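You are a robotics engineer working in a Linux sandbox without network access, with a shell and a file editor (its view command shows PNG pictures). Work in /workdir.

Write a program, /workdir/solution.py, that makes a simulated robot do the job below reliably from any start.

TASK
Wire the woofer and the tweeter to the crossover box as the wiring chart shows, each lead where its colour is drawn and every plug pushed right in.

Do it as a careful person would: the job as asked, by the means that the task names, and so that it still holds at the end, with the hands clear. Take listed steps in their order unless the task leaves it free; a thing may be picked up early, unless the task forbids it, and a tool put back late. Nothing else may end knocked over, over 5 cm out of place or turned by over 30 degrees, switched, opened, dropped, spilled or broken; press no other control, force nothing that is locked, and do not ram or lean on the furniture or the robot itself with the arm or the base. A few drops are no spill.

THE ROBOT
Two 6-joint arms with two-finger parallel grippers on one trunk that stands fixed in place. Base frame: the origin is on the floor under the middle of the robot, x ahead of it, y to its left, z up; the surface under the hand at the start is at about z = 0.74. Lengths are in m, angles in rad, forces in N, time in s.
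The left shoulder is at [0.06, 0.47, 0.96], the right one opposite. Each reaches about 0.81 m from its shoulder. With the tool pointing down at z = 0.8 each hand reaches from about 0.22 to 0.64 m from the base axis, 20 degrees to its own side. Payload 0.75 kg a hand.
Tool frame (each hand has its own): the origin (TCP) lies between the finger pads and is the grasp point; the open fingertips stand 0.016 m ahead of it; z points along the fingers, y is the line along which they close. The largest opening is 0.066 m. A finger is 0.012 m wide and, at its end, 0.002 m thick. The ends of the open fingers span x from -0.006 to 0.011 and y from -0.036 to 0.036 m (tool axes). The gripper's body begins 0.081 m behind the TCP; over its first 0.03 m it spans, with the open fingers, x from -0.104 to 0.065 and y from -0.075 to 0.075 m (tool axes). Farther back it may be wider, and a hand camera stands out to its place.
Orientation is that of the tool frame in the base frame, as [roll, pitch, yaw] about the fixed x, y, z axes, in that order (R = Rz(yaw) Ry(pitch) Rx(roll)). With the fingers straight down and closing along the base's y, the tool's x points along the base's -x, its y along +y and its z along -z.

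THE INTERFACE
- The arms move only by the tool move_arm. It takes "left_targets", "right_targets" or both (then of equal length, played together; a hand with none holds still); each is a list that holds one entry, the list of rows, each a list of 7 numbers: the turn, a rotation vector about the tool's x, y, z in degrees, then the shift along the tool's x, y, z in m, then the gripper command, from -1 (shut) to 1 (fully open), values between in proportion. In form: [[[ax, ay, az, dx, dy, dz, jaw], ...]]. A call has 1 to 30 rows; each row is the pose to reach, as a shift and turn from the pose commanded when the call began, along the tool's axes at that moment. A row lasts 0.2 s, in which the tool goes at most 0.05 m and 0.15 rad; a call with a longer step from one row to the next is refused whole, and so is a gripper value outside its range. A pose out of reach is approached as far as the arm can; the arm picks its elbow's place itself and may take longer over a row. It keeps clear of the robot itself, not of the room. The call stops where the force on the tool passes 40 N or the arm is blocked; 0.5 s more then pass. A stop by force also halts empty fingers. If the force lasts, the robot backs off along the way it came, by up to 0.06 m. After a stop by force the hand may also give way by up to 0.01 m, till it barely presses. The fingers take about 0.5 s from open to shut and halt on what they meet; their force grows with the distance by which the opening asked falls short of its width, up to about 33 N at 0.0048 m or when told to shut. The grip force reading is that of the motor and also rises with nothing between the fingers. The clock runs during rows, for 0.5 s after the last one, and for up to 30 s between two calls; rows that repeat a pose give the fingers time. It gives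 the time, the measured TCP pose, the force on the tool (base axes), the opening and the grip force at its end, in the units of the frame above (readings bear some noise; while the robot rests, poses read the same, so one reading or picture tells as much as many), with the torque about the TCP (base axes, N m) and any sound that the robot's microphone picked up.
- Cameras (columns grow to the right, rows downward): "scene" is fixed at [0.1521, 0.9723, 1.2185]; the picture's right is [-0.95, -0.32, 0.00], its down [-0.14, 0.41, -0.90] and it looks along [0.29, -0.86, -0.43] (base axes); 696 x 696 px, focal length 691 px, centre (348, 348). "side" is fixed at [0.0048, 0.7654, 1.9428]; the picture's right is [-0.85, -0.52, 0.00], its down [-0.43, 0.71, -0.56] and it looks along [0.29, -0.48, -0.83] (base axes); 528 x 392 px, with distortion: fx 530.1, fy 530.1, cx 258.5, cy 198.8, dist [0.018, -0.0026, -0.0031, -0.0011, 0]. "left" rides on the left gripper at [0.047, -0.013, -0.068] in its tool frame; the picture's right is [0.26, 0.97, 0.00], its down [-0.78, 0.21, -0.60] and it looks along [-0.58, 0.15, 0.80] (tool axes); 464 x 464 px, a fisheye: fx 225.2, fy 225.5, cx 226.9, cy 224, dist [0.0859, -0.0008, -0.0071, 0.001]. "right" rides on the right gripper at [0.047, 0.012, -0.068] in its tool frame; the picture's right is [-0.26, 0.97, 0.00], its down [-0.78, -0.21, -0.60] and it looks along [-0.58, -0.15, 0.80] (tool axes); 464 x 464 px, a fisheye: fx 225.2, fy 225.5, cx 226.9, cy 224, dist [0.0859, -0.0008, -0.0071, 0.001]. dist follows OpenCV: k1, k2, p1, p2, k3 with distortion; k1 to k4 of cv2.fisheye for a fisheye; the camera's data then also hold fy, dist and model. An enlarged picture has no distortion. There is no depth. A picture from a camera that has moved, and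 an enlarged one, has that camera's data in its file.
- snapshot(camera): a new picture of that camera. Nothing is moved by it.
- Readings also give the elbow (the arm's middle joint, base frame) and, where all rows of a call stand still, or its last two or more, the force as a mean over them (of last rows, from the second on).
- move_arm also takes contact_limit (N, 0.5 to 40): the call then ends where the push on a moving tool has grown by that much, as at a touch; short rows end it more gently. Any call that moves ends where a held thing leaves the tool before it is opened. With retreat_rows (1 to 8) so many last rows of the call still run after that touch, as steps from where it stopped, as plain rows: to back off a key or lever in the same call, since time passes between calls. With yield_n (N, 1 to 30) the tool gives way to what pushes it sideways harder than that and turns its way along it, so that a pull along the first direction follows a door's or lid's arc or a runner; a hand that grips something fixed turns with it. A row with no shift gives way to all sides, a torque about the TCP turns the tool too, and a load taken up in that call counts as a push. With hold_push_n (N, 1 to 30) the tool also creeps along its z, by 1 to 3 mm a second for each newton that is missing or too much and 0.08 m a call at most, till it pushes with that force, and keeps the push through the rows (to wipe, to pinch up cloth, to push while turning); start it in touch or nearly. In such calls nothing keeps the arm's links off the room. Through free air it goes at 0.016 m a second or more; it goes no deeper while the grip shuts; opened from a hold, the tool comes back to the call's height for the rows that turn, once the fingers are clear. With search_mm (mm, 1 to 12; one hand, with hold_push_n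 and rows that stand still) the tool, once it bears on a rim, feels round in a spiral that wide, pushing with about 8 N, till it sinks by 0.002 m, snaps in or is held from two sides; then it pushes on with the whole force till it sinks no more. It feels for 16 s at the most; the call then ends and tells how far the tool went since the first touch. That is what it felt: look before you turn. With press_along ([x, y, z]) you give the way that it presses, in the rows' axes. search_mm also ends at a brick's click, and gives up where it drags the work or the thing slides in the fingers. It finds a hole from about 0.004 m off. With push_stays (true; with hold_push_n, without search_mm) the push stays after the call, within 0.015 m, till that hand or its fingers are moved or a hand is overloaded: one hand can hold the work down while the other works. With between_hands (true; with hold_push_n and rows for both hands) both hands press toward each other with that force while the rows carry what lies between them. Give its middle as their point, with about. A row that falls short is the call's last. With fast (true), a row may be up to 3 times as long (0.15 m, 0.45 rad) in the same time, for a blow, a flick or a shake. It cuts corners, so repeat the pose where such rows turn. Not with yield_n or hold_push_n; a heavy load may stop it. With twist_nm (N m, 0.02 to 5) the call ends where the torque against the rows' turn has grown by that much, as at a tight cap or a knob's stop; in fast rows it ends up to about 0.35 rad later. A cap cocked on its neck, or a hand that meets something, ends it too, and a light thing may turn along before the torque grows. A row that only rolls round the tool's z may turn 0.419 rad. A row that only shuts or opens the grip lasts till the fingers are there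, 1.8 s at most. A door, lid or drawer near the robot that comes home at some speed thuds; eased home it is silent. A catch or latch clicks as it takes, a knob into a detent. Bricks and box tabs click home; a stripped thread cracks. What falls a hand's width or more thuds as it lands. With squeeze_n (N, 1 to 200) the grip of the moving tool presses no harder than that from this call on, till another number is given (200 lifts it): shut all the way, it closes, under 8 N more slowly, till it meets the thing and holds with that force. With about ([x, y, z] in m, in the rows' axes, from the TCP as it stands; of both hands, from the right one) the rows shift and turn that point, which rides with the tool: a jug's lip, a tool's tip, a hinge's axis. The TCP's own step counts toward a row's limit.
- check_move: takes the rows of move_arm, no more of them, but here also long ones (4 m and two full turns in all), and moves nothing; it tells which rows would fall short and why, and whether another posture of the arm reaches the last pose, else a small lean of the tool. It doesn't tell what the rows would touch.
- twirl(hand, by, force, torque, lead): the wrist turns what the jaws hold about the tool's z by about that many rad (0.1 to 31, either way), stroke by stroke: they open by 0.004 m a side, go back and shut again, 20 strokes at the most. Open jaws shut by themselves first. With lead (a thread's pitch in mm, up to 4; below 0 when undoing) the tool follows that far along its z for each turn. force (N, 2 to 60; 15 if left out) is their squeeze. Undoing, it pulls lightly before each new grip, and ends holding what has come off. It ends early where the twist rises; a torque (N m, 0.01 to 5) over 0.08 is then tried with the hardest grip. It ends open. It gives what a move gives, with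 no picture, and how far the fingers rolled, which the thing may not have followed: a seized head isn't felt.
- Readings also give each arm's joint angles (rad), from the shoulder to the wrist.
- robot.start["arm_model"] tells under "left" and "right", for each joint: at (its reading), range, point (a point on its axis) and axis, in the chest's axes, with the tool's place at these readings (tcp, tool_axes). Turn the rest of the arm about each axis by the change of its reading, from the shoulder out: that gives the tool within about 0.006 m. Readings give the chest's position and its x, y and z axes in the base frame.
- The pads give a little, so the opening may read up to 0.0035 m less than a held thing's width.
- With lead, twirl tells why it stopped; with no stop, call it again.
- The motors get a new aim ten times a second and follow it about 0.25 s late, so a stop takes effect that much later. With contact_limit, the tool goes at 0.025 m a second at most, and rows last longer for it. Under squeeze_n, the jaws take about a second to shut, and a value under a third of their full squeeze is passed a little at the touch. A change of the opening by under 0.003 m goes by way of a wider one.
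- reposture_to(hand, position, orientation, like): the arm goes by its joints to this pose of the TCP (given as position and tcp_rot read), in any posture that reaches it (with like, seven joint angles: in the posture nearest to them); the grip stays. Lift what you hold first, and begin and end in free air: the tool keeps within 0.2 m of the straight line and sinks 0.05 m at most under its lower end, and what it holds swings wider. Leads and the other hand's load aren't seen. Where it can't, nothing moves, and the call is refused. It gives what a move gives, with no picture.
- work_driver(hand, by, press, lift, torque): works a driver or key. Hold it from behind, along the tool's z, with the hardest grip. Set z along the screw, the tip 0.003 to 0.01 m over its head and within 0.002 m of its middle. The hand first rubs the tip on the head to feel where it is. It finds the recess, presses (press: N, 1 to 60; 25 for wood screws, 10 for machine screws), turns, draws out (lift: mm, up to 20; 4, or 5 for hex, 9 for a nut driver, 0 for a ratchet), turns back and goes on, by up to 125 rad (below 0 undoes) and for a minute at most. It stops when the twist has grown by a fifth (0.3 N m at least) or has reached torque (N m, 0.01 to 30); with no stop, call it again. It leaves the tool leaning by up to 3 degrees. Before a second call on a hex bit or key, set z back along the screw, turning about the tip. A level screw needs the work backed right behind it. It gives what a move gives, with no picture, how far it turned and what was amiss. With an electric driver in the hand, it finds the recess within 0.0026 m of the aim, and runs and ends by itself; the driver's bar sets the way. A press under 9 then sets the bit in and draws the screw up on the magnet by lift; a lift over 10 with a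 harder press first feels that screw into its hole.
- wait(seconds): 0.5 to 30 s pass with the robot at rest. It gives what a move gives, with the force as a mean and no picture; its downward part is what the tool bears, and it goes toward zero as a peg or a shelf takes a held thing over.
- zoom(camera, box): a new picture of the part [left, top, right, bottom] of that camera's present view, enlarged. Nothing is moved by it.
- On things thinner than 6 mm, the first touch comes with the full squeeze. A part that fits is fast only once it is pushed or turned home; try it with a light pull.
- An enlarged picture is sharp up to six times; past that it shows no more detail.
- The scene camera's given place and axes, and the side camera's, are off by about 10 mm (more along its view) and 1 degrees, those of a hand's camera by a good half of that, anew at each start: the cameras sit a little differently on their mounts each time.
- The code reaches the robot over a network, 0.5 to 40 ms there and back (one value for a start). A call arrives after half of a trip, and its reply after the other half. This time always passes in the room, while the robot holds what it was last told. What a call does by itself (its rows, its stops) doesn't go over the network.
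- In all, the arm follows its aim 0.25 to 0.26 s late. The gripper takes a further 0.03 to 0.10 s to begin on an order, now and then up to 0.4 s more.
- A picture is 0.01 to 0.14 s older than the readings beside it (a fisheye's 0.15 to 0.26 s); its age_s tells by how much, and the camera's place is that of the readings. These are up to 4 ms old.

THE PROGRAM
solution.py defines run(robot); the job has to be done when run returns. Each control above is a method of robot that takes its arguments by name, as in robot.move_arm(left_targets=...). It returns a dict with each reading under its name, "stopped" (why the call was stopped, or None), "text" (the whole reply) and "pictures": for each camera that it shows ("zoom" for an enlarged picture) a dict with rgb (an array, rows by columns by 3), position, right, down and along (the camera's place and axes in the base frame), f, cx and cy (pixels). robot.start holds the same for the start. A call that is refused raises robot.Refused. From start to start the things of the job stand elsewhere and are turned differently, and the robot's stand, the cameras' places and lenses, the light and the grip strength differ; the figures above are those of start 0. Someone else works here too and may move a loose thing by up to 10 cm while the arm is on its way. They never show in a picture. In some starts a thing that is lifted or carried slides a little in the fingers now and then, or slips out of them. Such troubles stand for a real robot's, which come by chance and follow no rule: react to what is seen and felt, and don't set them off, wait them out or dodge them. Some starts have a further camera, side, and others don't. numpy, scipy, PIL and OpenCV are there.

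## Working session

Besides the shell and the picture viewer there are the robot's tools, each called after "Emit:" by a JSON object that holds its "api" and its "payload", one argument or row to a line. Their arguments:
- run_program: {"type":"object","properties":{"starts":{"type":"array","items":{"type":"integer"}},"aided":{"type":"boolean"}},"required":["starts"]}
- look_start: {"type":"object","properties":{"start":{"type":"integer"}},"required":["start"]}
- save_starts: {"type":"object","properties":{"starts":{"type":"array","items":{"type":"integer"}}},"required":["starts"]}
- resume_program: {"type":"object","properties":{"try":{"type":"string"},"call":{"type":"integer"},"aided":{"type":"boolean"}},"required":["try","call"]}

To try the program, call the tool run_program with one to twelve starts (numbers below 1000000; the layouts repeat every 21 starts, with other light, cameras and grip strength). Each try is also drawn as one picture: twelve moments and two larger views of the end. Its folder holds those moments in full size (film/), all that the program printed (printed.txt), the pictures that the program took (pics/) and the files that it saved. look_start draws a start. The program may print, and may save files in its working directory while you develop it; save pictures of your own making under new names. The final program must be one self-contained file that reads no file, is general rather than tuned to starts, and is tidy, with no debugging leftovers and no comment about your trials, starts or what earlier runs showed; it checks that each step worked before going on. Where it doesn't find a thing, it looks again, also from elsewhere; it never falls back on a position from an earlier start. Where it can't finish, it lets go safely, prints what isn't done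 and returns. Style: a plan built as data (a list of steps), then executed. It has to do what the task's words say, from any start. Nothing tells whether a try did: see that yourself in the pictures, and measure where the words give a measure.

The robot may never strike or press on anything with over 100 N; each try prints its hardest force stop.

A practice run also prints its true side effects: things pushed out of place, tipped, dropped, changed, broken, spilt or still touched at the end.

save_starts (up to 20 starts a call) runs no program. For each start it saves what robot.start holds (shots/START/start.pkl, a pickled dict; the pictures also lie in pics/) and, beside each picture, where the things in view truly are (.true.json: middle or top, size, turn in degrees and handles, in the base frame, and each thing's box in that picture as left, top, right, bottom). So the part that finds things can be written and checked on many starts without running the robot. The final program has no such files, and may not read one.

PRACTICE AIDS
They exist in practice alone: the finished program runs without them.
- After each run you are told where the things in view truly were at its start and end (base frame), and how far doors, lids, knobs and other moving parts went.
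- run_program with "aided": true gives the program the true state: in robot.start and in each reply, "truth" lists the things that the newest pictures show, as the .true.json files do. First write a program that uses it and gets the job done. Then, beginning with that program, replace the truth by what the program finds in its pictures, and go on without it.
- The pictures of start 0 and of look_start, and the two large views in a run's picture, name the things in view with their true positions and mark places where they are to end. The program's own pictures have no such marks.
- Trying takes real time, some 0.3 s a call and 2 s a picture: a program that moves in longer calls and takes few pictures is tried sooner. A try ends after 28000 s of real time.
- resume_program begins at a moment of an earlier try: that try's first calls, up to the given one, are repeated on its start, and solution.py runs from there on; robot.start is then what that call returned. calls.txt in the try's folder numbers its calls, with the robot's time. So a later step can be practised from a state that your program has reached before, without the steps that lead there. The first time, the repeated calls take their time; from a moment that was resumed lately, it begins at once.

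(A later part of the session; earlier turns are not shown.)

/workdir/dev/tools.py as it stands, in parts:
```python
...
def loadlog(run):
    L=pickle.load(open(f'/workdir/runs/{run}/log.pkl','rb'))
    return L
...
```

View /workdir/tmp/m.jpg

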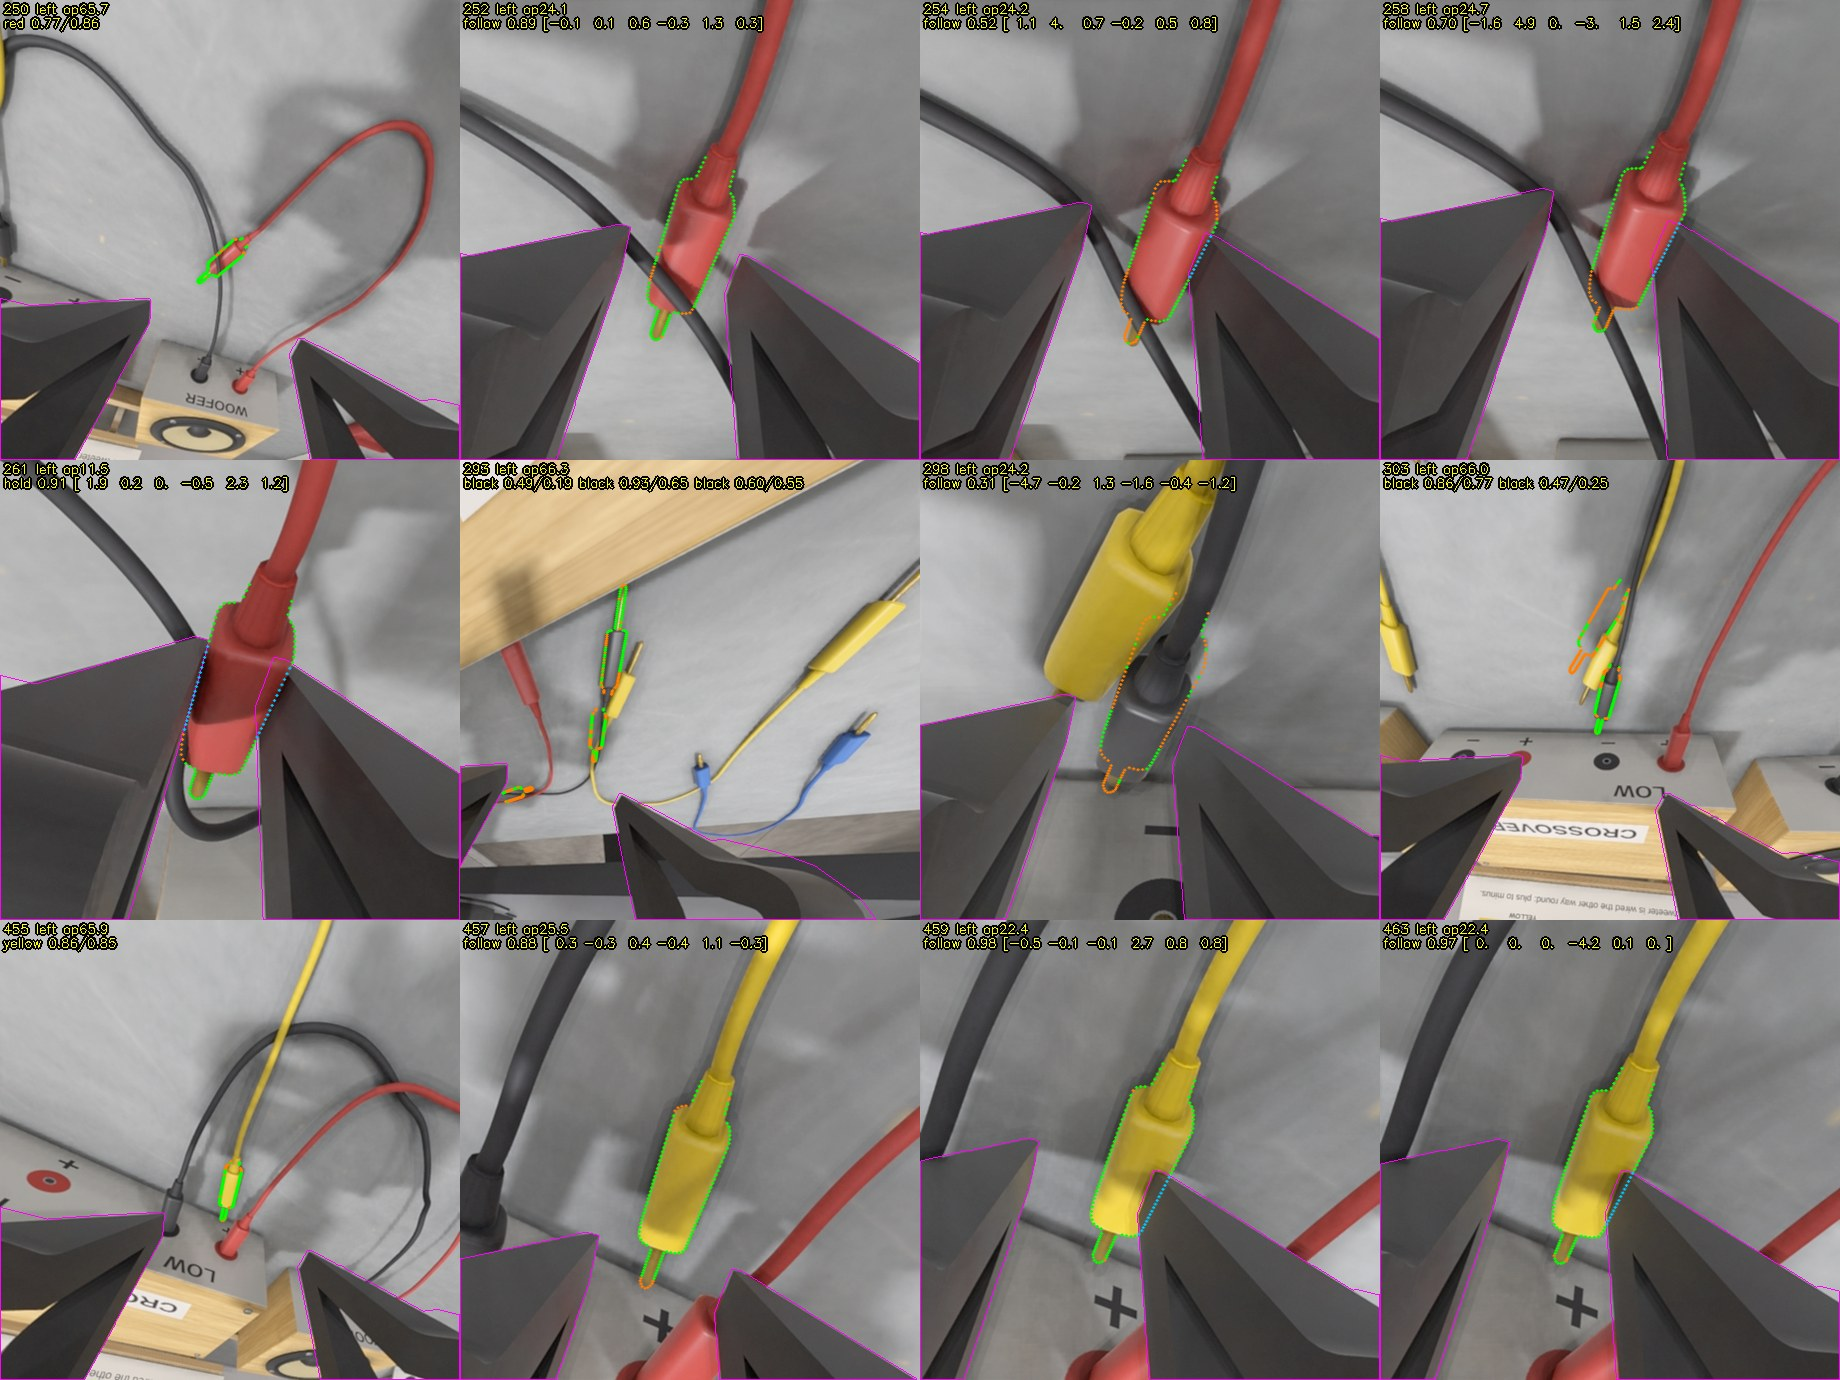

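```bash
cd /workdir/dev; cat t13.py; cat lay.py; cat > t17.py <<'EOF'
from tools import *
for run in sys.argv[1:]:
    L=loadlog(run); last={}; print(run)
    for e in L:
        if e['kind']=='send': t=e['reply']['t']; 
        tr=e.get('truth') if e['kind'] in('look','send','end') else None
        if not tr: continue
        if not last: print(tr[0])
        for o in tr:
            key=[k for k in('middle','top') if k in o][0]
            p=np.array(o[key]); n=o['name']
            if n in last and np.linalg.norm(p-last[n][0])>0.012: print('  ',last[n][1],'->',e['call'],n,(last[n][0]*1000).round(),(p*1000).round())
            last[n]=p,e['call']
EOF
python3 t17.py 014_start13 | head -60
```

```text
from tools import *
g=ns('a_vision.py'); globals().update(g)
L=loadlog(sys.argv[1])
print([np.round(p[:3,3]*1000,1) for p in [e for e in L if e['kind']=='pairs'][0]['pairs']])
for e in L:
    if e['kind']=='look' and e['call']>int(sys.argv[2]):
        s=''
        for t in e['truth']:
            if 'crossover box' in t['name'] or ('plug' in t['name'] and t['centre'][2]>0.76): s+=f" | {t['name'][:6]} {t['centre']} {t['yaw']} {t['tilt']}"
        print(e['call'],np.round(e['tool'][:3,3]*1000,1),s)
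from tools import *
g=ns('a_vision.py'); globals().update(g)
def layout(k):
    things={}
    for f in glob.glob(f'/workdir/shots/{k}/pics/*.true.json'):
        d=json.load(open(f)); d=d if isinstance(d,list) else d.get('things',d)
        for t in d: things[(t['name'],tuple(t.get('centre',t.get('top',[]))))]=t
    T=list(things.values())
    box={t['name'].split()[0]:t for t in T if t['name'].endswith('box') and t['name'].split()[0] in('woofer','crossover','tweeter')}
    pairs=[]
    for n,dy in (('woofer',0),('crossover',0.064),('crossover',-0.064),('tweeter',0)):
        t=box[n]; pairs.append(level([*t['centre'][:2],0.779],(t['yaw']+90)*DEG)@pose((-0.075,dy,0)))
    loose={c:[level([*t['centre'][:2],0.746],(t['yaw']+90)*DEG)@pose((0.011,0,0)) for t in T if t['name']==c+' plug'] for c in COLOURS}
    leads={t['name'].split()[0]:t for t in T if t['name'].endswith('test lead')}
    return pairs,loose,leads,box,T
RGB=dict(red=(220,0,0),black=(0,0,0),yellow=(220,180,0),blue=(0,60,255))
def topdown(pairs,loose,leads=None,text='',W=620,H=330):
    im=np.full((H,W,3),255,np.uint8); k=W/1.15
    f=lambda p:(int((0.65-p[1])*k),int((0.75-p[0])*k))
    for P,(a,b) in zip(pairs,((.08,-.08),(.066,-.064),(.064,-.066),(.08,-.08))):
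        cv2.polylines(im,[np.array([f(p) for p in apply(P,[[0,a,0],[0,b,0],[.15,b,0],[.15,a,0]])])],True,(150,110,40))
    for i,c in enumerate(('red','black','red','black','yellow','blue','blue','yellow')):
        cv2.circle(im,f(apply(pairs[i//2],(0.005,0.026*(1-2*(i%2)),0))),4,RGB[c],-1)
    for c,ps in loose.items():
        for p in ps:
            cv2.line(im,f(apply(p,(0,0,0))),f(apply(p,(-.03,0,0))),RGB[c],6); cv2.line(im,f(apply(p,(0.018,0,0))),f(apply(p,(-.04,0,0))),RGB[c],1)
        if leads and c in leads: cv2.polylines(im,[np.array([f(p) for p in leads[c]['corners']])],True,RGB[c])
    cv2.line(im,f((.15,0)),f((.75,0)),(200,200,200)); cv2.putText(im,text,(4,16),0,.55,(0,0,0),2); cv2.rectangle(im,(0,0),(W-1,H-1),(0,0,0))
    return im
if __name__=='__main__':
    ims=[]
    for k in range(21):
        try:
            pairs,loose,leads,box,T=layout(k); ims.append(topdown(pairs,loose,leads,str(k)))
        except Exception as e: print(k,repr(e)); ims.append(np.zeros((330,620,3),np.uint8))
    Image.fromarray(np.vstack([np.hstack(ims[i:i+3]) for i in range(0,21,3)])).save('/workdir/tmp/m.jpg',quality=85)
014_start13
{'name': 'red test lead', 'centre': [0.283, 0.229, 0.743], 'corners': [[0.231, 0.258, 0.742], [0.256, 0.178, 0.742], [0.371, 0.211, 0.746], [0.351, 0.288, 0.746]], 'top_z': 0.746}Traceback (most recent call last):
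  File "/workdir/dev/t17.py", line 10, in <module>
    key=[k for k in('middle','top') if k in o][0]
        ~~~~~~~~~~~~~~~~~~~~~~~~~~~~~~~~~~~~~~^^^
IndexError: list index out of range
```

```bash
cd /workdir/dev; python3 - <<'EOF'
from tools import *
L=loadlog('014_start0')
for e in L:
    if 724<=e['call']<=734 and e['kind']=='send': print(e['call'],e['side'],e['n'],e['command'][:3,3],e['read'].round(2),e['reply'][e['side']+'_position'],e['reply'][e['side']+'_wrist_force'],e['reply']['stopped'])
L=loadlog('014_start6')
for e in L:
    if 455<=e['call']<=490 and e['kind']=='go': print(e['call'],e['side'],((e['tool'][:3,3]-e['goal'][:3,3])*1000).round(1),e['goal'][:3,3].round(3),e['read'].round(2),(e['lag']*1000).round(0),(e['sag']*1000).round(0))
print(L[0]['start']['arm_model']['right']['range'])
EOF
python3 tl.py 014_start6 450 610 full | cut -c1-150 | head -70
```

```text
724 left 3 [0.5  0.03 0.8 ] [ 0.82  0.91  1.06 -0.16  0.83  0.93] [0.4982, 0.0362, 0.7928] [3.4, -4.2, -0.4] None
725 left 2 [0.49 0.03 0.84] [ 0.83  0.86  1.07 -0.16  0.87  0.94] [0.4945, 0.0354, 0.8178] [6.1, -5.7, -1.5] None
726 left 5 [0.49 0.03 0.88] [ 0.83  0.8   1.05 -0.16  0.95  0.93] [0.4925, 0.0346, 0.8564] [3.9, -5.3, -2.4] None
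728 left 20 [0.32 0.44 0.98] [ 0.14 -0.42  2.29 -0.04  1.04  0.14] [0.322, 0.4401, 0.9741] [3.3, -1.0, -0.1] None
729 right 17 [ 0.48 -0.12  0.77] [ 0.53  0.66  1.43 -0.16  0.95  0.58] [0.5162, -0.2314, 0.8173] [1.1, 1.1, 5.4] stopped in row 15 (right hand): the force on the tool passed its limit at 44 N (the readings are from after the stop); the commanded pose is now the measured one
730 right 3 [ 0.52 -0.23  0.82] [ 0.53  0.66  1.43 -0.16  0.95  0.59] [0.5157, -0.2311, 0.8171] [4.8, 4.2, -0.5] None
731 right 3 [ 0.52 -0.23  0.82] [ 0.53  0.66  1.43 -0.15  0.95  0.59] [0.5154, -0.2312, 0.8167] [3.9, 2.9, -0.4] None
732 right 7 [ 0.5  -0.22  0.81] [0.51 0.73 1.35 0.01 1.09 0.26] [0.4974, -0.2227, 0.801] [-1.2, -0.4, -2.3] None
733 right 10 [ 0.5  -0.12  0.84] [ 0.72  0.69  1.29 -0.18  0.95  0.79] [0.4975, -0.1241, 0.8454] [-5.5, -5.2, 1.0] None
455 right [-0.8  1.5  0.1] [ 0.49 -0.07  0.78] [ 0.91  0.97  1.03 -0.58  1.08  1.52] [ -3.  13.   6. -13.  -6.   5.] [ -1.  -3.  -0. -12.  -3.   3.]
457 right [ 1.2 -0.3  1.2] [ 0.49 -0.07  0.76] [ 0.91  1.01  1.03 -0.61  1.05  1.56] [-3. 15. -8. -6. -5.  4.] [-0. -1. -1. -4. -1.  2.]
460 right [ 0.3 -1.7 -6.3] [ 0.49 -0.07  0.81] [ 0.91  0.94  1.01 -0.58  1.13  1.5 ] [ -1. -35.   6.  -7.  -9.   4.] [  2. -19.  12.  -8. -12.   5.]
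462 right [-0.2  2.   3.5] [0.51 0.04 0.87] [ 0.93  0.93  0.83 -0.36  0.85  1.15] [ 3.  3.  3. -5. -7.  2.] [  0. -13.  10.  -6.  -4.   4.]
463 right [ 1.7 -0.7  1.5] [0.54 0.04 0.87] [ 0.88  1.11  0.48 -0.29  1.01  1.02] [ -1. -11.  37.  -4. -23.   4.] [  1. -27.  43.  -5. -27.   5.]
465 right [-3.3 -0.9 -0.5] [0.52 0.04 0.79] [ 0.91  1.08  0.8  -0.38  0.73  1.17] [-2.  7. -3. -5.  2.  2.] [ 1. -9.  3. -6. -2.  3.]
467 right [-0.6 -0.4 -0.1] [0.53 0.04 0.79] [ 0.9   1.12  0.72 -0.37  0.78  1.14] [ -2.  12. -13.  -5.   7.  -1.] [ 1. -5. -4. -6.  1.  1.]
468 right [ 0.1 -0.3  0.6] [0.53 0.04 0.79] [ 0.89  1.15  0.66 -0.35  0.81  1.12] [-2.  8. -1. -7. -6.  3.] [ 1. -7.  3. -8. -6.  4.]
469 right [-0.6 -0.8 -0.6] [0.54 0.04 0.79] [ 0.89  1.16  0.64 -0.35  0.82  1.11] [ -2.  12. -11.  -5.  -1.   0.] [ 1. -5. -2. -6. -5.  2.]
470 right [0.1 1.6 0.2] [0.54 0.04 0.79] [ 0.88  1.19  0.58 -0.33  0.84  1.09] [ -3.   1.  12.  -9. -12.   4.] [ -0. -12.  12.  -9. -12.   5.]
471 right [-0.2  1.3 -0.4] [0.54 0.04 0.79] [ 0.88  1.2   0.56 -0.32  0.85  1.08] [ -4.  -5.  23. -12. -17.   6.] [ -1. -19.  26. -13. -19.   7.]
472 right [-2.3  1.  -0.7] [0.55 0.04 0.79] [ 0.88  1.2   0.56 -0.32  0.85  1.08] [ -7.  -0.  12. -11. -14.   1.] [ -4. -17.  20. -12. -18.   3.]
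473 right [-0.9 -0.2 -0.7] [0.55 0.04 0.79] [ 0.88  1.2   0.56 -0.32  0.85  1.07] [-7.  4.  1. -9. -8.  5.] [ -5. -13.  10. -11. -13.   6.]
474 right [ 0.1  0.2 -0.7] [0.55 0.04 0.79] [ 0.87  1.22  0.52 -0.32  0.87  1.06] [ -8.  -2.  12.  -9. -13.   5.] [ -5. -17.  16. -10. -16.   7.]
475 right [-2.3  1.   0. ] [0.55 0.04 0.79] [ 0.87  1.23  0.51 -0.31  0.87  1.06] [-10.   4.   3. -12. -13.   1.] [ -7. -13.  11. -12. -16.   3.]
477 right [-2.  -2.2 -8.6] [0.52 0.04 0.79] [ 0.91  1.12  0.76 -0.39  0.76  1.18] [  1. -36.   8.  -2. -10.  -2.] [ -2. -20.   1.  -1.  -7.  -4.]
478 right [1.5 0.2 7.9] [0.55 0.04 0.87] [ 0.87  1.1   0.5  -0.28  0.99  1.01] [ -1.  17. -24.  -4.  13.  -3.] [  1.   1. -18.  -5.   9.  -1.]
480 right [-0.5  2.   0.1] [0.52 0.04 0.79] [ 0.91  1.11  0.74 -0.38  0.78  1.16] [-5.  5.  2. -7. -7. -2.] [ -2. -11.   8.  -8. -10.  -1.]
482 right [ 1.6 -1.1  0.6] [0.53 0.04 0.8 ] [ 0.86  1.13  0.66 -0.2   0.82  1.  ] [-3.  6. -1. -1. -3.  1.] [ -1. -10.   6.  -4.  -7.   2.]
483 right [ 0.3 -0.2 -0.2] [0.54 0.04 0.8 ] [ 0.86  1.16  0.61 -0.18  0.85  0.98] [-3.  3.  4. -3. -7.  3.] [ -0. -12.   9.  -4. -10.   4.]
484 right [-0.4 -0.1 -1.1] [0.54 0.04 0.8 ] [ 0.85  1.18  0.57 -0.18  0.86  0.98] [-4.  6. -4.  1. -0. -5.] [ -1. -11.   4.  -2.  -6.  -1.]
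485 right [ 0.7  0.  -0.1] [0.54 0.04 0.8 ] [ 0.85  1.21  0.5  -0.16  0.9   0.96] [ -2.  -7.  23.  -6. -19.   0.] [  0. -19.  22.  -6. -18.   1.]
486 right [-0.8  1.3 -1.3] [0.55 0.04 0.8 ] [ 0.85  1.24  0.45 -0.16  0.93  0.95] [ -5. -20.  47.  -6. -34.  -3.] [ -2. -33.  48.  -7. -34.  -1.]
487 right [-2.   1.  -2.5] [0.55 0.04 0.8 ] [ 0.84  1.23  0.47 -0.15  0.91  0.94] [ -6. -48.  44. -11. -30.   2.] [ -3. -32.  41. -12. -28.   3.]
488 right [-2.3  0.1 -1.3] [0.55 0.04 0.8 ] [ 0.84  1.23  0.46 -0.16  0.92  0.95] [ -8. -12.  25. -16. -24.   3.] [ -5. -30.  34. -14. -27.   2.]
489 right [-2.1  0.1 -1.5] [0.55 0.04 0.8 ] [ 0.84  1.24  0.46 -0.15  0.93  0.94] [ -9.  -9.  18. -18. -24.   0.] [ -6. -27.  26. -16. -27.   2.]
[[-3.05433, 3.05433], [-1.81514, 1.22173], [0.0, 0.0], [0.03491, 3.10669], [-3.05433, 3.05433], [-1.8326, 2.19911], [-3.05433, 3.05433]]
    450 pair 6  0.97 [-0.4 -0.1  0.1  0.1  0.   0. ]
    450 gap 6  0.79 [  0.1  -0.    0.  -12.8  -0.   -1. ]
450 t=583 the blue plug in HIGH -
    452 plugs [('blue', np.float32(0.77), array([497., -72.]), -22)]
    454 plugs [('blue', np.float32(0.95), array([497., -72.]), -22)]
    454 hold right cost 2.18 lean 20 pitch 31
    456 follow  blue 0.98 [-0.2 -0.2 -0.5  0.2  1.2 -0.4]
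    458 follow  blue 0.98 [-0.3  0.2  0.2 -0.4 -0.4  0. ]
    461 hold  blue 0.81 [-0.1  0.1  0.5  2.5 -0.3 -0.1]
    464 pair 5  0.82 [ 2.7  0.7 -0.4  0.1 -0.2  0.2]
    466 hold  blue 1.00 [ 0.1  0.1 -0.2  2.7 -0.  -0.1]
      467 run [-14.6  -0.4   0.2] [-7.6 -9.4  1.3] 0
      468 run [-8.9 -0.4  0.9] [-7.1 -8.6  1.1] 0
      469 run [-5.6 -0.9 -0.3] [-6.2 -6.8  1.7] 0
      470 run [-1.9  1.6  0.6] [-7.9 -9.8  1.4] 0
      471 push [ 0.3  1.3 -0.1] [-0.6 -0.6  0.2] 0.3
      472 push [ 0.6  1.  -0.4] [4.  6.3 0.4] 2.6
      473 push [ 2.2 -0.  -0.3] [0.2 2.2 0.4] 3.5
      474 push [ 4.7  0.2 -0.3] [-3.5 -2.5  0.2] 3.4
      475 push [ 4.9  0.2 -0.4] [-3.9 -2.6  0.4] 5.7
    479 pair 5  0.75 [-0.1  0.2  0.1  0.1 -0.1  0.1]
    481 hold  blue 1.00 [ 0.3  0.1 -0.3  0.7 -5.5  0. ]
      482 run [-12.3  -1.    3. ] [-8.3 -9.4  1.2] 0
      483 run [-8.7 -0.2  1.9] [-8.4 -9.4  1.1] 0
      484 run [-5.3 -0.2  1.2] [-8.3 -9.5  1. ] 0
      485 run [-1.3 -0.1  1.9] [-8.4 -9.4  1. ] 0
      486 push [0.3 1.2 0.7] [ 0.   0.8 -0.2] 0.9
      487 push [ 0.8  1.2 -0.4] [ 8.9 12.5 -1.5] 2.9
      488 push [0.9 0.1 0.7] [ 5.1  8.6 -1.9] 5.3
      489 push [1.2 0.1 0.5] [-0.5  2.6 -2.1] 7.5
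    493 pair 5  0.98 [-0.3 -0.3 -0.4 -0.1  0.  -0.1]
    495 hold  blue 1.00 [ 0.   0.1 -0.1  0.5  0.3 -0.2]
      496 run [-14.   -1.5  -2.4] [-5.4 -6.5  1.5] 0
      497 run [-8.8  0.1 -1.6] [-8.2 -9.2  1. ] 0
      498 run [-5.1 -0.2 -3. ] [-7.9 -9.1  1.4] 0
      499 run [-2.5  1.7 -1. ] [-8.3 -9.7  1.2] 0
      500 push [-0.1  0.1 -1.6] [-0.6 -0.2  0. ] 0.0
      501 push [ 0.5  0.6 -1.4] [-2.5 -1.2  0.8] 1.9
      502 push [ 1.   1.6 -1. ] [-0.1  3.9  2.5] 3.9
      503 push [ 1.   1.7 -1.3] [-0.6  3.9  2.7] 6.4
    507 pair 5  0.92 [ 0.9 -0.1  0.5  0.1 -0.2  0. ]
    509 hold  blue 0.99 [ 0.   0.  -0.   0.3 -1.1 -0.4]
      510 run [-12.2   2.   -0.1] [-8.4 -9.1  1.3] 0
      511 run [-7.8  1.9 -0.5] [-8.8 -9.7  1.3] 0
      512 run [-4.6  2.4 -0.2] [-8.5 -9.3  1. ] 0
      513 run [-1.6  1.8  1. ] [-6.3 -7.9  1.3] 0
      514 push [-0.2  1.3 -0.1] [-0.   0.5  0.1] 1.1
      515 push [-0.   1.4 -0.3] [-2.  -1.4  0.5] 3.4
      516 push [ 0.2  1.6 -0.5] [-4.5 -3.1  1. ] 5.6
    520 pair 5  0.97 [-1.   0.3 -0.3  0.1  0.1  0. ]
    522 hold  blue 1.00 [ 0.   0.1  0.1  0.7 -2.8 -0.1]
      523 run [-14.1  -1.8   1.3] [-8.7 -9.6  0.9] 0
      524 run [-9.4 -2.6 -0.8] [-8.6 -9.5  1.1] 0
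      525 run [-4.4 -2.2  0.7] [-8.6 -9.1  1. ] 0
      526 run [-2.3 -2.5  0.1] [-8.  -8.8  1. ] 0
      527 push [ -2.2  -5.3 -10.1] [11.2 11.9 -1.7] 2.4
      528 push [-2.4 -4.3 -1.9] [ 3.1  2.8 -1.5] 5.1
      529 push [-0.7 -1.9  5.6] [ 4.7  5.9 -1. ] 5.9
    533 pair 5  0.94 [-0.4 -0.4 -0.6 -0.   0.2 -0. ]
    535 hold  blue 1.00 [ 0.1  0.  -0.8  0.  -1.2 -0.2]
      536 run [-15.4   1.6   6.3] [-8.3 -9.3  0.7] 0
      537 run [-11.1  -0.3   4.4] [-8.7 -9.2  0.5] 0
      538 run [-6.5 -1.6  3.4] [-7.2 -8.   1. ] 0
      539 run [-4.6 -1.9  3.6] [-5.6 -5.9  0.9] 0
      540 push [-3.7 -1.2  4.1] [-1.  -1.2  0. ] 1.6
      541 push [-3.8 -1.5  3.5] [ 9.3 10.3 -0. ] 4.2
      542 push [-4.4 -3.1  1.5] [ 2.1  2.7 -0.3] 7.2
    546 pair 5  1.00 [-0.1  0.1  0.7  0.1 -0.2  0.2]
    547 pair 5  1.00 [ 2.5  0.8 -0.1  0.   0.   3.9]
    548 pair 5  0.19 [105.5 -55.2   0.1   0.   -0.    7.9]
```

```bash
cd /workdir/dev; python3 - <<'EOF'
from tools import *
L=loadlog('014_start0')
for e in L:
    if (684<=e['call']<=703 or 728<=e['call']<=735):
        if e['kind']=='go': print(e['call'],e['side'],((e['tool'][:3,3]-e['goal'][:3,3])*1000).round(1),e['goal'][:3,3].round(3),e['read'].round(2),(e['lag']*1000).round(0),(e['sag']*1000).round(0))
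        if e['kind']=='step' and 'tip' in e: print('      ',(e['tip']*1000).round(1),e['force'].round(0))
print([e['pairs'] for e in L if e['kind']=='pairs'][0][3])
for e in L:
    if e['kind']=='fit' and e['what']=='pair' and e['index']>5 and e['call']<740: print(e['call'],e['pose'][:3,3])
print([e for e in L if e['kind']=='look'][10]['truth'])
EOF
sed -n 729,732p ../runs/014_start0/calls.txt | cut -c1-600
```

```text
684 right [-2.3  1.5 -0.6] [0.47 0.04 0.79] [ 0.92  1.    0.91 -0.15  0.76  1.07] [ 158.  -70.   97.  181.  -52. -156.] [ 161.  -53.   91.  184.  -50. -158.]
       [10.7  0.7 -1. ] [ 5. 13.  1.]
685 right [-2.2 -1.  -0. ] [0.47 0.04 0.79] [ 0.92  1.01  0.9  -0.15  0.77  1.07] [ 158.  -28.   71.  183.  -46. -158.] [ 161.  -49.   82.  181.  -49. -159.]
       [10.9  0.8 -1.1] [-11.  -9.   4.]
686 right [-2.3  1.3 -0.4] [0.47 0.04 0.79] [ 0.92  1.01  0.9  -0.16  0.77  1.07] [ 152.  -72.   96.  185.  -60. -168.] [ 156.  -51.   85.  185.  -55. -164.]
       [11.1  0.8 -0.9] [ 1. 10.  1.]
687 right [-2.1 -0.5 -1.4] [0.47 0.04 0.79] [ 0.92  1.02  0.89 -0.15  0.78  1.07] [ 151.  -30.   73.  186.  -56. -168.] [ 154.  -51.   84.  184.  -59. -165.]
       [11.4  1.5 -2.4] [-15. -12.   6.]
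688 right [-2.3  1.1 -0.6] [0.47 0.04 0.79] [ 0.92  1.01  0.9  -0.15  0.77  1.07] [ 147.  -72.   94.  184.  -65. -173.] [ 151.  -51.   84.  186.  -61. -170.]
       [11.7  1.4 -2.2] [-1.  8.  2.]
689 right [-1.9 -0.6 -1.3] [0.47 0.04 0.79] [ 0.92  1.02  0.88 -0.14  0.77  1.06] [ 148.  -28.   67.  181.  -57. -170.] [ 151.  -50.   78.  181.  -61. -168.]
       [12.2  2.  -3.5] [-19. -15.   6.]
690 right [-2.3  0.9 -0.7] [0.47 0.04 0.79] [ 0.92  1.02  0.89 -0.15  0.76  1.06] [ 145.  -71.   84.  175.  -62. -164.] [ 149.  -49.   75.  178.  -59. -167.]
       [12.3  1.8 -3.4] [-3.  7.  2.]
691 right [ 0.7 -0.4 -0.7] [0.47 0.04 0.79] [ 0.92  1.04  0.86 -0.15  0.78  1.06] [ 147.  -33.   77.  176.  -65. -162.] [ 149.  -54.   84.  177.  -67. -165.]
       [15.5  2.6 -3.8] [-21. -17.   7.]
692 right [-2.3  1.3 -0.6] [0.48 0.04 0.79] [ 0.92  1.04  0.86 -0.14  0.79  1.06] [ 142.  -79.   99.  178.  -79. -170.] [ 146.  -55.   88.  177.  -73. -167.]
       [15.6  2.6 -3.6] [-5.  4.  3.]
693 right [-0.5 -1.  -0.8] [0.48 0.04 0.79] [ 0.92  1.04  0.86 -0.14  0.78  1.05] [ 144.  -27.   65.  177.  -60. -168.] [ 147.  -53.   78.  176.  -66. -165.]
       [17.6  2.9 -3.8] [-21. -15.   7.]
694 right [ 2.2  1.4 -0.5] [0.48 0.04 0.79] [ 0.91  1.05  0.83 -0.15  0.78  1.05] [ 145.  -38.   83.  181.  -62. -164.] [ 147.  -61.   90.  179.  -67. -162.]
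       [22.4  3.3 -3. ] [-17. -12.   4.]
697 right [-4.2  4.3 -1.2] [0.48 0.04 0.82] [ 0.92  1.    0.85 -0.12  0.81  1.01] [ 166.  -77.   95.  193.  -23. -152.] [ 163.  -52.   84.  191.  -28. -149.]
698 right [-5.7  5.3  0.2] [0.47 0.05 0.85] [ 0.93  0.95  0.82 -0.1   0.88  0.99] [ 156.  -82.   86.  186.  -32. -143.] [ 153.  -58.   96.  184.  -37. -140.]
700 right [-45.3  41.1   1.4] [ 0.32 -0.44  0.97] [ 0.3  -0.61  2.44  0.05  0.98  0.3 ] [ -32.  146.  -67.  152.   49. -327.] [ -29.  171.  -77.  150.   44. -324.]
701 left [  1.    8.6 -22.8] [0.47 0.05 0.82] [ 0.85  0.82  1.21 -0.2   0.83  0.98] [ 1.  5. -1. 14. -4. -8.] [ -0. -17.  -9.  17.   0. -10.]
702 left [ 0.5 -0.5  0.2] [0.47 0.05 0.79] [ 0.85  0.83  1.21 -0.18  0.78  0.98] [  2.   0.  12.  14. -18.   1.] [  1. -22.   3.  11. -13.  -1.]
703 left [ 2.1 -3.   2.7] [0.47 0.05 0.79] [ 0.84  0.84  1.2  -0.18  0.76  0.98] [-0.  1. -1.  7. -7. -2.] [  1. -21.   6.  10.  -5.  -0.]
       [ 7.  -3.2  3.1] [-5.  5.  1.]
728 left [-3.1 -2.4  2.8] [0.32 0.44 0.97] [ 0.14 -0.42  2.29 -0.04  1.04  0.14] [-2. -5. -1. -4. 13.  3.] [-1. 16. -8. -7.  9.  5.]
732 right [-12.6   7.7 -63.8] [ 0.51 -0.23  0.86] [0.51 0.73 1.35 0.01 1.09 0.26] [  1. -15. -16.  -1.   7. -16.] [ -2.  10.  -6.  -3.   2. -13.]
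733 right [ 0.9 -1.8 -6.2] [ 0.49 -0.13  0.85] [ 0.72  0.69  1.29 -0.18  0.95  0.79] [  3.  21. -10.   0.  -6.  -6.] [ 0. -4.  0.  1. -1. -8.]
735 right [-5.1  1.   4.5] [ 0.32 -0.44  0.97] [ 0.11 -0.42  2.29  0.04  1.05  0.1 ] [  6.  11.  -8. -20.   8.   2.] [  9.  36. -18. -21.   3.   4.]
[[ 1.   -0.01  0.    0.52]
 [ 0.01  1.    0.   -0.13]
 [ 0.    0.    1.    0.78]
 [ 0.    0.    0.    1.  ]]
588 [ 0.52 -0.12  0.78]
613 [ 0.52 -0.12  0.78]
627 [ 0.52 -0.13  0.78]
651 [ 0.52 -0.13  0.78]
734 [ 0.52 -0.12  0.78]
[{'name': 'red test lead', 'centre': [0.345, 0.389, 0.743], 'corners': [[0.287, 0.399, 0.742], [0.337, 0.332, 0.742], [0.435, 0.4, 0.746], [0.39, 0.467, 0.746]], 'top_z': 0.746}, {'name': 'red plug', 'centre': [0.413, 0.482, 0.746], 'size': [0.012, 0.012, 0.058], 'yaw': -56.0, 'tilt': 90, 'foot_top_z': [0.74, 0.752]}, {'name': 'red plug', 'centre': [0.457, 0.415, 0.746], 'size': [0.012, 0.012, 0.058], 'yaw': -56.0, 'tilt': 90, 'foot_top_z': [0.74, 0.752]}, {'name': 'black test lead', 'centre': [0.321, 0.172, 0.743], 'corners': [[0.26, 0.172, 0.742], [0.305, 0.114, 0.742], [0.41, 0.187, 0.746], [0.363, 0.252, 0.746]], 'top_z': 0.746}, {'name': 'black plug', 'centre': [0.385, 0.268, 0.746], 'size': [0.012, 0.012, 0.058], 'yaw': -54.0, 'tilt': 90, 'foot_top_z': [0.74, 0.752]}, {'name': 'black plug', 'centre': [0.432, 0.203, 0.746], 'size': [0.012, 0.012, 0.058], 'yaw': -54.0, 'tilt': 90, 'foot_top_z': [0.74, 0.752]}, {'name': 'yellow test lead', 'centre': [0.337, 0.053, 0.743], 'corners': [[0.293, 0.094, 0.742], [0.293, 0.011, 0.742], [0.421, 0.02, 0.746], [0.414, 0.099, 0.746]], 'top_z': 0.746}, {'name': 'yellow plug', 'centre': [0.441, 0.102, 0.746], 'size': [0.012, 0.012, 0.058], 'yaw': -85.0, 'tilt': 90, 'foot_top_z': [0.74, 0.752]}, {'name': 'yellow plug', 'centre':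 [0.447, 0.022, 0.746], 'size': [0.012, 0.012, 0.058], 'yaw': -85.0, 'tilt': 90, 'foot_top_z': [0.74, 0.752]}, {'name': 'blue test lead', 'centre': [0.26, -0.128, 0.742], 'corners': [[0.213, -0.094, 0.741], [0.214, -0.17, 0.741], [0.347, -0.151, 0.746], [0.331, -0.072, 0.746]], 'top_z': 0.746}, {'name': 'blue plug', 'centre': [0.357, -0.067, 0.746], 'size': [0.012, 0.012, 0.058], 'yaw': -78.0, 'tilt': 90, 'foot_top_z': [0.74, 0.752]}, {'name': 'blue plug', 'centre': [0.374, -0.145, 0.746], 'size': [0.012, 0.012, 0.058], 'yaw': -78.0, 'tilt': 90, 'foot_top_z': [0.74, 0.752]}, {'name': 'crossover box', 'centre': [0.573, 0.136, 0.782], 'size': [0.26, 0.15, 0.085], 'yaw': -90.0, 'tilt': 0, 'foot_top_z': [0.74, 0.825]}, {'name': 'thumb nut', 'centre': [0.36, -0.435, 0.747], 'size': [0.025, 0.025, 0.014], 'yaw': -90.0, 'tilt': 0, 'foot_top_z': [0.74, 0.754]}, {'name': 'thumb nut', 'centre': [0.39, -0.51, 0.747], 'size': [0.025, 0.025, 0.014], 'yaw': -90.0, 'tilt': 0, 'foot_top_z': [0.74, 0.754]}, {'name': 'grey coil', 'centre': [0.44, -0.425, 0.749], 'size': [0.036, 0.036, 0.019], 'yaw': -65.0, 'tilt': 0, 'foot_top_z': [0.74, 0.759]}]
729 1072.6 s move_arm
730 1073.7 s move_arm
731 1075.0 s move_arm
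732 1077.0 s move_arm
```

```bash
cd /workdir/dev; python3 - <<'EOF'
from tools import *
import re,collections
for run in ('014_start0','014_start1','014_start6','014_start13'):
    L=loadlog(run); prev={}
    print(run)
    for i,e in enumerate(L):
        if e['kind']=='send': lastsend=e
        if e['kind']=='go':
            m=np.abs(e['lag']).max()
            if m>0.07 and prev.get(e['side'],0)<0.07: print(' ',e['call'],e['side'],e['goal'][:3,3].round(3),e['read'].round(2),(e['lag']*1000).round(0),lastsend['n'],'|',lastsend['reply']['text'][:330].replace('\n',' / '))
            prev[e['side']]=m
    c=collections.Counter(re.sub(r'[-\d.]+','#',e['reply']['text'].split('\n')[0])[:150] for e in L if e['kind']=='send')
    for k,v in c.most_common(): print('   ',v,k)
    print(set(k for e in L if e['kind']=='send' for k in e['reply']))
EOF
```

```text
014_start0
  360 right [ 0.2  -0.38  0.87] [ 0.63  0.04  2.34 -0.08  1.32 -3.06] [  78.   52.  -24.  -22.   23. -192.] 21 | t: 484.5 / left_position: [0.3276, 0.4433, 0.9742] / left_tcp_rot: [3.102, 0.203, 3.115] / left_wrist_force: [-0.5, 0.4, -0.2] / left_torque: [0.0, -0.02, -0.02] / left_grip_width: 0.0662 / left_finger_force: 0.1 / left_joint angles: [0.147, -0.38, 0.0, 2.258, -0.073, 1.068, 0.154] / left_elbow: [0.0041, 0.4773, 1.2619] / right_position: [0.2094,
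    684 t: #
{'t', "left joints allow a turn about the tool's z of", 'left_joint angles', 'right_tcp_rot', 'text', 'chest position', 'right_grip_width', 'left_elbow', 'left_torque', 'stopped in row 15 (right hand)', 'left_finger_force', 'stopped', 'heard', 'right_mean force', "right joints allow a turn about the tool's z of", 'left_position', 'right_torque', 'left_wrist_force', 'left_mean force', 'left_grip_width', 'right_wrist_force', 'stops so far', 'left_tcp_rot', 'right hand out of reach, approached as far as the arm can', 'right_position', 'right_finger_force', 'chest axes', 'right_joint angles', 'right_elbow'}
014_start1
  349 left [0.43 0.09 0.81] [ 0.85  0.69  1.47 -0.14  0.77  0.59] [ -1. -80.  -1.  -5.  -7.  -3.] 6 | t: 440.4 / left_position: [0.4248, 0.0872, 0.7922] / left_tcp_rot: [-3.122, 0.234, 2.799] / left_wrist_force: [2.7, -4.7, -11.3] / left_mean force: [4.16, -6.73, -13.24] / left_torque: [-0.08, 0.02, -0.04] / left_grip_width: 0.0113 / left_finger_force: 24.0 / left_joint angles: [0.845, 0.689, 0.0, 1.471, -0.136, 0.77, 0.586] / left_elbow: [0.2158
    568 t: #
{'t', "left joints allow a turn about the tool's z of", 'left_joint angles', 'right_tcp_rot', 'text', 'chest position', 'right_grip_width', 'stopped in row 4 (left hand)', 'left_elbow', 'left_torque', 'left_finger_force', 'stopped', 'heard', 'right_mean force', "right joints allow a turn about the tool's z of", 'stopped in row 5 (left hand)', 'left_position', 'right_torque', 'left_wrist_force', 'left_mean force', 'left_grip_width', 'right_wrist_force', 'stops so far', 'left_tcp_rot', 'right_position', 'right_finger_force', 'chest axes', 'right_joint angles', 'right_elbow'}
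014_start6
  516 right [0.55 0.04 0.79] [ 0.84  1.24  0.45 -0.13  0.92  0.92] [ -7.  43. -76.  -2.  27. -14.] 3 | t: 660.9 / left_position: [0.307, 0.4396, 0.9748] / left_tcp_rot: [-3.114, 0.185, -3.103] / left_wrist_force: [0.2, -0.3, 0.1] / left_mean force: [0.26, -0.06, 0.02] / left_torque: [-0.02, 0.01, -0.01] / left_grip_width: 0.0661 / left_finger_force: 0.0 / left_joint angles: [0.124, -0.447, 0.0, 2.306, -0.002, 1.096, 0.159] / left_elbow: [-0.0145, 
  519 right [0.55 0.04 0.87] [ 0.84  1.12  0.44 -0.13  1.05  0.91] [ -11.   79. -154.   13.   77.  -31.] 7 | t: 664.9 / left_position: [0.307, 0.4396, 0.9748] / left_tcp_rot: [-3.114, 0.185, -3.103] / left_wrist_force: [-0.3, 0.3, -0.1] / left_mean force: [-0.09, 0.59, -0.08] / left_torque: [0.03, -0.01, 0.0] / left_grip_width: 0.0661 / left_finger_force: 0.0 / left_joint angles: [0.124, -0.447, 0.0, 2.306, -0.002, 1.096, 0.159] / left_elbow: [-0.0145, 
  524 right [0.54 0.04 0.79] [ 0.84  1.19  0.54 -0.09  0.92  0.9 ] [ -5.  42. -75.  -1.  33. -11.] 3 | t: 670.1 / left_position: [0.3069, 0.4396, 0.9748] / left_tcp_rot: [-3.114, 0.185, -3.103] / left_wrist_force: [0.3, -0.3, -0.1] / left_mean force: [-0.08, 0.03, 0.13] / left_torque: [-0.01, 0.0, 0.02] / left_grip_width: 0.0661 / left_finger_force: 0.1 / left_joint angles: [0.124, -0.447, 0.0, 2.306, -0.002, 1.096, 0.159] / left_elbow: [-0.0145, 
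  527 right [0.55 0.04 0.79] [ 0.82  1.25  0.46 -0.08  0.94  0.88] [  -3.   70. -163.   -3.   86.   -9.] 3 | t: 673.5 / left_position: [0.3069, 0.4397, 0.9748] / left_tcp_rot: [-3.114, 0.185, -3.103] / left_wrist_force: [0.3, -0.1, -0.3] / left_mean force: [0.52, -0.19, -0.21] / left_torque: [0.0, 0.01, 0.01] / left_grip_width: 0.0661 / left_finger_force: 0.1 / left_joint angles: [0.124, -0.447, 0.0, 2.306, -0.002, 1.096, 0.159] / left_elbow: [-0.0145, 
  537 right [0.54 0.04 0.8 ] [ 0.83  1.19  0.52 -0.05  0.94  0.88] [  -6.   57. -100.    2.   48.  -15.] 4 | t: 685.6 / left_position: [0.3069, 0.4397, 0.9748] / left_tcp_rot: [-3.114, 0.185, -3.103] / left_wrist_force: [0.5, 0.2, 0.1] / left_mean force: [-0.12, 0.18, -0.15] / left_torque: [0.03, 0.02, -0.01] / left_grip_width: 0.0661 / left_finger_force: 0.1 / left_joint angles: [0.124, -0.447, 0.0, 2.306, -0.002, 1.096, 0.159] / left_elbow: [-0.0145, 
  583 right [0.56 0.04 0.79] [ 0.85  1.23  0.51 -0.26  0.83  1.02] [-16.  51. -93.  -2.  34. -25.] 3 | t: 742.1 / left_position: [0.3069, 0.4397, 0.9749] / left_tcp_rot: [-3.114, 0.187, -3.103] / left_wrist_force: [0.1, 0.9, 0.4] / left_mean force: [0.09, -0.28, 0.06] / left_torque: [-0.02, -0.02, -0.01] / left_grip_width: 0.0661 / left_finger_force: 0.0 / left_joint angles: [0.124, -0.449, 0.0, 2.306, -0.002, 1.096, 0.159] / left_elbow: [-0.0156,
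  610 right [ 0.47 -0.03  0.78] [ 0.93  1.2   0.51 -0.34  1.44  1.54] [  -7.   90. -154.   -2.   72.  -32.] 12 | t: 775.7 / left_position: [0.3069, 0.4397, 0.975] / left_tcp_rot: [-3.114, 0.187, -3.103] / left_wrist_force: [0.4, 1.4, -0.4] / left_mean force: [0.08, -0.16, 0.29] / left_torque: [0.01, -0.04, 0.01] / left_grip_width: 0.0661 / left_finger_force: 0.1 / left_joint angles: [0.124, -0.449, 0.0, 2.306, -0.002, 1.096, 0.159] / left_elbow: [-0.0156, 0
  637 right [ 0.55 -0.15  0.79] [ 0.66  0.83  1.24 -0.33  0.84  0.89] [-22.  39. -72.  -6.  21. -34.] 3 | t: 806.4 / left_position: [0.3069, 0.4397, 0.975] / left_tcp_rot: [-3.114, 0.187, -3.103] / left_wrist_force: [0.9, 0.4, -0.4] / left_mean force: [-0.01, 0.15, -0.15] / left_torque: [-0.01, 0.05, -0.01] / left_grip_width: 0.0661 / left_finger_force: 0.1 / left_joint angles: [0.124, -0.449, 0.0, 2.306, -0.002, 1.096, 0.159] / left_elbow: [-0.0156,
  649 right [ 0.55 -0.13  0.85] [ 0.62  0.76  1.14 -0.05  0.93  0.71] [ -2.  43. -71.  -4.  35.  -6.] 7 | t: 821.2 / left_position: [0.3069, 0.4397, 0.975] / left_tcp_rot: [-3.114, 0.187, -3.103] / left_wrist_force: [0.4, -0.6, -0.4] / left_mean force: [0.18, 0.08, 0.22] / left_torque: [0.0, 0.01, -0.01] / left_grip_width: 0.0661 / left_finger_force: 0.1 / left_joint angles: [0.124, -0.449, 0.0, 2.306, -0.002, 1.096, 0.159] / left_elbow: [-0.0156, 0.
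    735 t: #
{'t', "left joints allow a turn about the tool's z of", 'left_joint angles', 'right_tcp_rot', 'text', 'chest position', 'right_grip_width', 'left_elbow', 'left_torque', 'left_finger_force', 'stopped', 'heard', 'right_mean force', "right joints allow a turn about the tool's z of", 'left_position', 'right_torque', 'left_wrist_force', 'left_mean force', 'left_grip_width', 'right_wrist_force', 'left_tcp_rot', 'right hand out of reach, approached as far as the arm can', 'right_position', 'right_finger_force', 'chest axes', 'right_joint angles', 'right_elbow'}
014_start13
  462 left [0.47 0.09 0.76] [ 0.84  0.89  1.17 -0.32  0.95  1.27] [-25.  83.  27.  11.   8.  14.] 5 | t: 611.5 / left_position: [0.4752, 0.0839, 0.7694] / left_tcp_rot: [-3.126, 0.299, -2.875] / left_wrist_force: [0.0, -9.4, 32.0] / left_mean force: [0.29, -8.77, 31.48] / left_torque: [0.47, 0.07, -0.03] / left_grip_width: 0.0224 / left_finger_force: 0.2 / left_joint angles: [0.84, 0.894, 0.0, 1.168, -0.318, 0.953, 1.271] / left_elbow: [0.2396, 0
  476 left [0.47 0.09 0.76] [ 0.84  0.9   1.16 -0.31  0.96  1.26] [-21.  85.  13.  11.  -3.  10.] 5 | t: 627.7 / left_position: [0.4737, 0.0836, 0.7683] / left_tcp_rot: [-3.131, 0.288, -2.882] / left_wrist_force: [-9.7, 2.1, 36.0] / left_mean force: [-10.83, 0.8, 37.22] / left_torque: [0.23, 0.05, -0.12] / left_grip_width: 0.022 / left_finger_force: 0.0 / left_joint angles: [0.84, 0.897, 0.0, 1.162, -0.307, 0.963, 1.258] / left_elbow: [0.2406, 0.
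    621 t: #
{'t', "left joints allow a turn about the tool's z of", 'left_joint angles', 'right_tcp_rot', 'text', 'stopped in row 1 (left hand)', 'chest position', 'right_grip_width', 'left_elbow', 'left_torque', 'left_finger_force', 'stopped', 'heard', 'right_mean force', "right joints allow a turn about the tool's z of", 'left_position', 'right_torque', 'left_wrist_force', 'left_mean force', 'left_grip_width', 'right_wrist_force', 'stops so far', 'left_tcp_rot', 'right_position', 'right_finger_force', 'chest axes', 'right_joint angles', 'right_elbow'}
```

```bash
cd /workdir/dev; python3 - <<'EOF'
from tools import *
for run in ('014_start0','014_start6'):
    L=loadlog(run); n=0
    for i,e in enumerate(L):
        if e['kind']=='send':
            k=[k for k in e['reply'] if 'out of reach' in k]
            if k and n<6: n+=1; print(run,e['call'],e['n'],e['read'].round(2),k[0],':',e['reply'][k[0]], '| stopped',e['reply']['stopped'])
    print([ (e['call'],e['reply']['heard']) for e in L if e['kind']=='send' and e['reply'].get('heard') not in (None,'nothing')][:12])
L=loadlog('014_start0')
print([e for e in L if e['kind']=='send'][100]['reply']['text'])
EOF
```

```text
014_start0 360 21 [ 0.63  0.04  2.34 -0.08  1.32 -3.06] right hand out of reach, approached as far as the arm can : row 16 (row 16: joint 6 at its end (1 is at the shoulder); short by 0.003 m and 0.087 rad) | stopped None
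[(63, 'snap'), (98, 'snap'), (257, 'snap'), (515, 'snap'), (566, 'snap'), (607, 'snap'), (644, 'snap'), (720, 'snap')]
014_start6 515 3 [ 0.84  1.23  0.47 -0.14  0.91  0.94] right hand out of reach, approached as far as the arm can : row 1 (row 1: joint 2 at its end (1 is at the shoulder); short by 0.003 m and 0.0 rad) | stopped None
014_start6 585 3 [ 0.85  1.23  0.51 -0.27  0.83  1.03] right hand out of reach, approached as far as the arm can : row 1 (row 1: joint 2 at its end (1 is at the shoulder); short by 0.003 m and 0.0 rad) | stopped None
[(86, 'snap'), (135, 'snap'), (209, 'snap'), (244, 'snap'), (406, 'snap'), (444, 'snap'), (592, 'snap'), (641, 'snap')]
t: 181.3
left_position: [0.4968, 0.3307, 0.7931]
left_tcp_rot: [3.129, 0.295, -3.122]
left_wrist_force: [-20.4, 2.5, 8.3]
left_mean force: [-19.37, 1.64, 8.53]
left_torque: [0.06, 0.15, 0.04]
left_grip_width: 0.0111
left_finger_force: 32.9
left_joint angles: [0.361, 0.489, 0.0, 1.871, -0.239, 0.525, 0.572]
left_elbow: [0.2398, 0.4027, 1.1965]
right_position: [0.3192, -0.4369, 0.971]
right_tcp_rot: [3.098, 0.189, 3.124]
right_wrist_force: [0.1, 0.2, 0.6]
right_mean force: [0.44, 0.11, 0.02]
right_torque: [0.0, -0.05, -0.02]
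right_grip_width: 0.066
right_finger_force: 0.1
right_joint angles: [0.113, -0.401, 0.0, 2.285, 0.021, 1.066, 0.117]
right_elbow: [-0.0022, -0.4771, 1.2604]
left joints allow a turn about the tool's z of: [3.665, -2.443]
chest position: [-0.0005, -0.0, 0.96]
chest axes: [[1.0, 0.0, 0.0005], [0.0, 1.0, 0.0], [-0.0005, 0.0, 1.0]]
```

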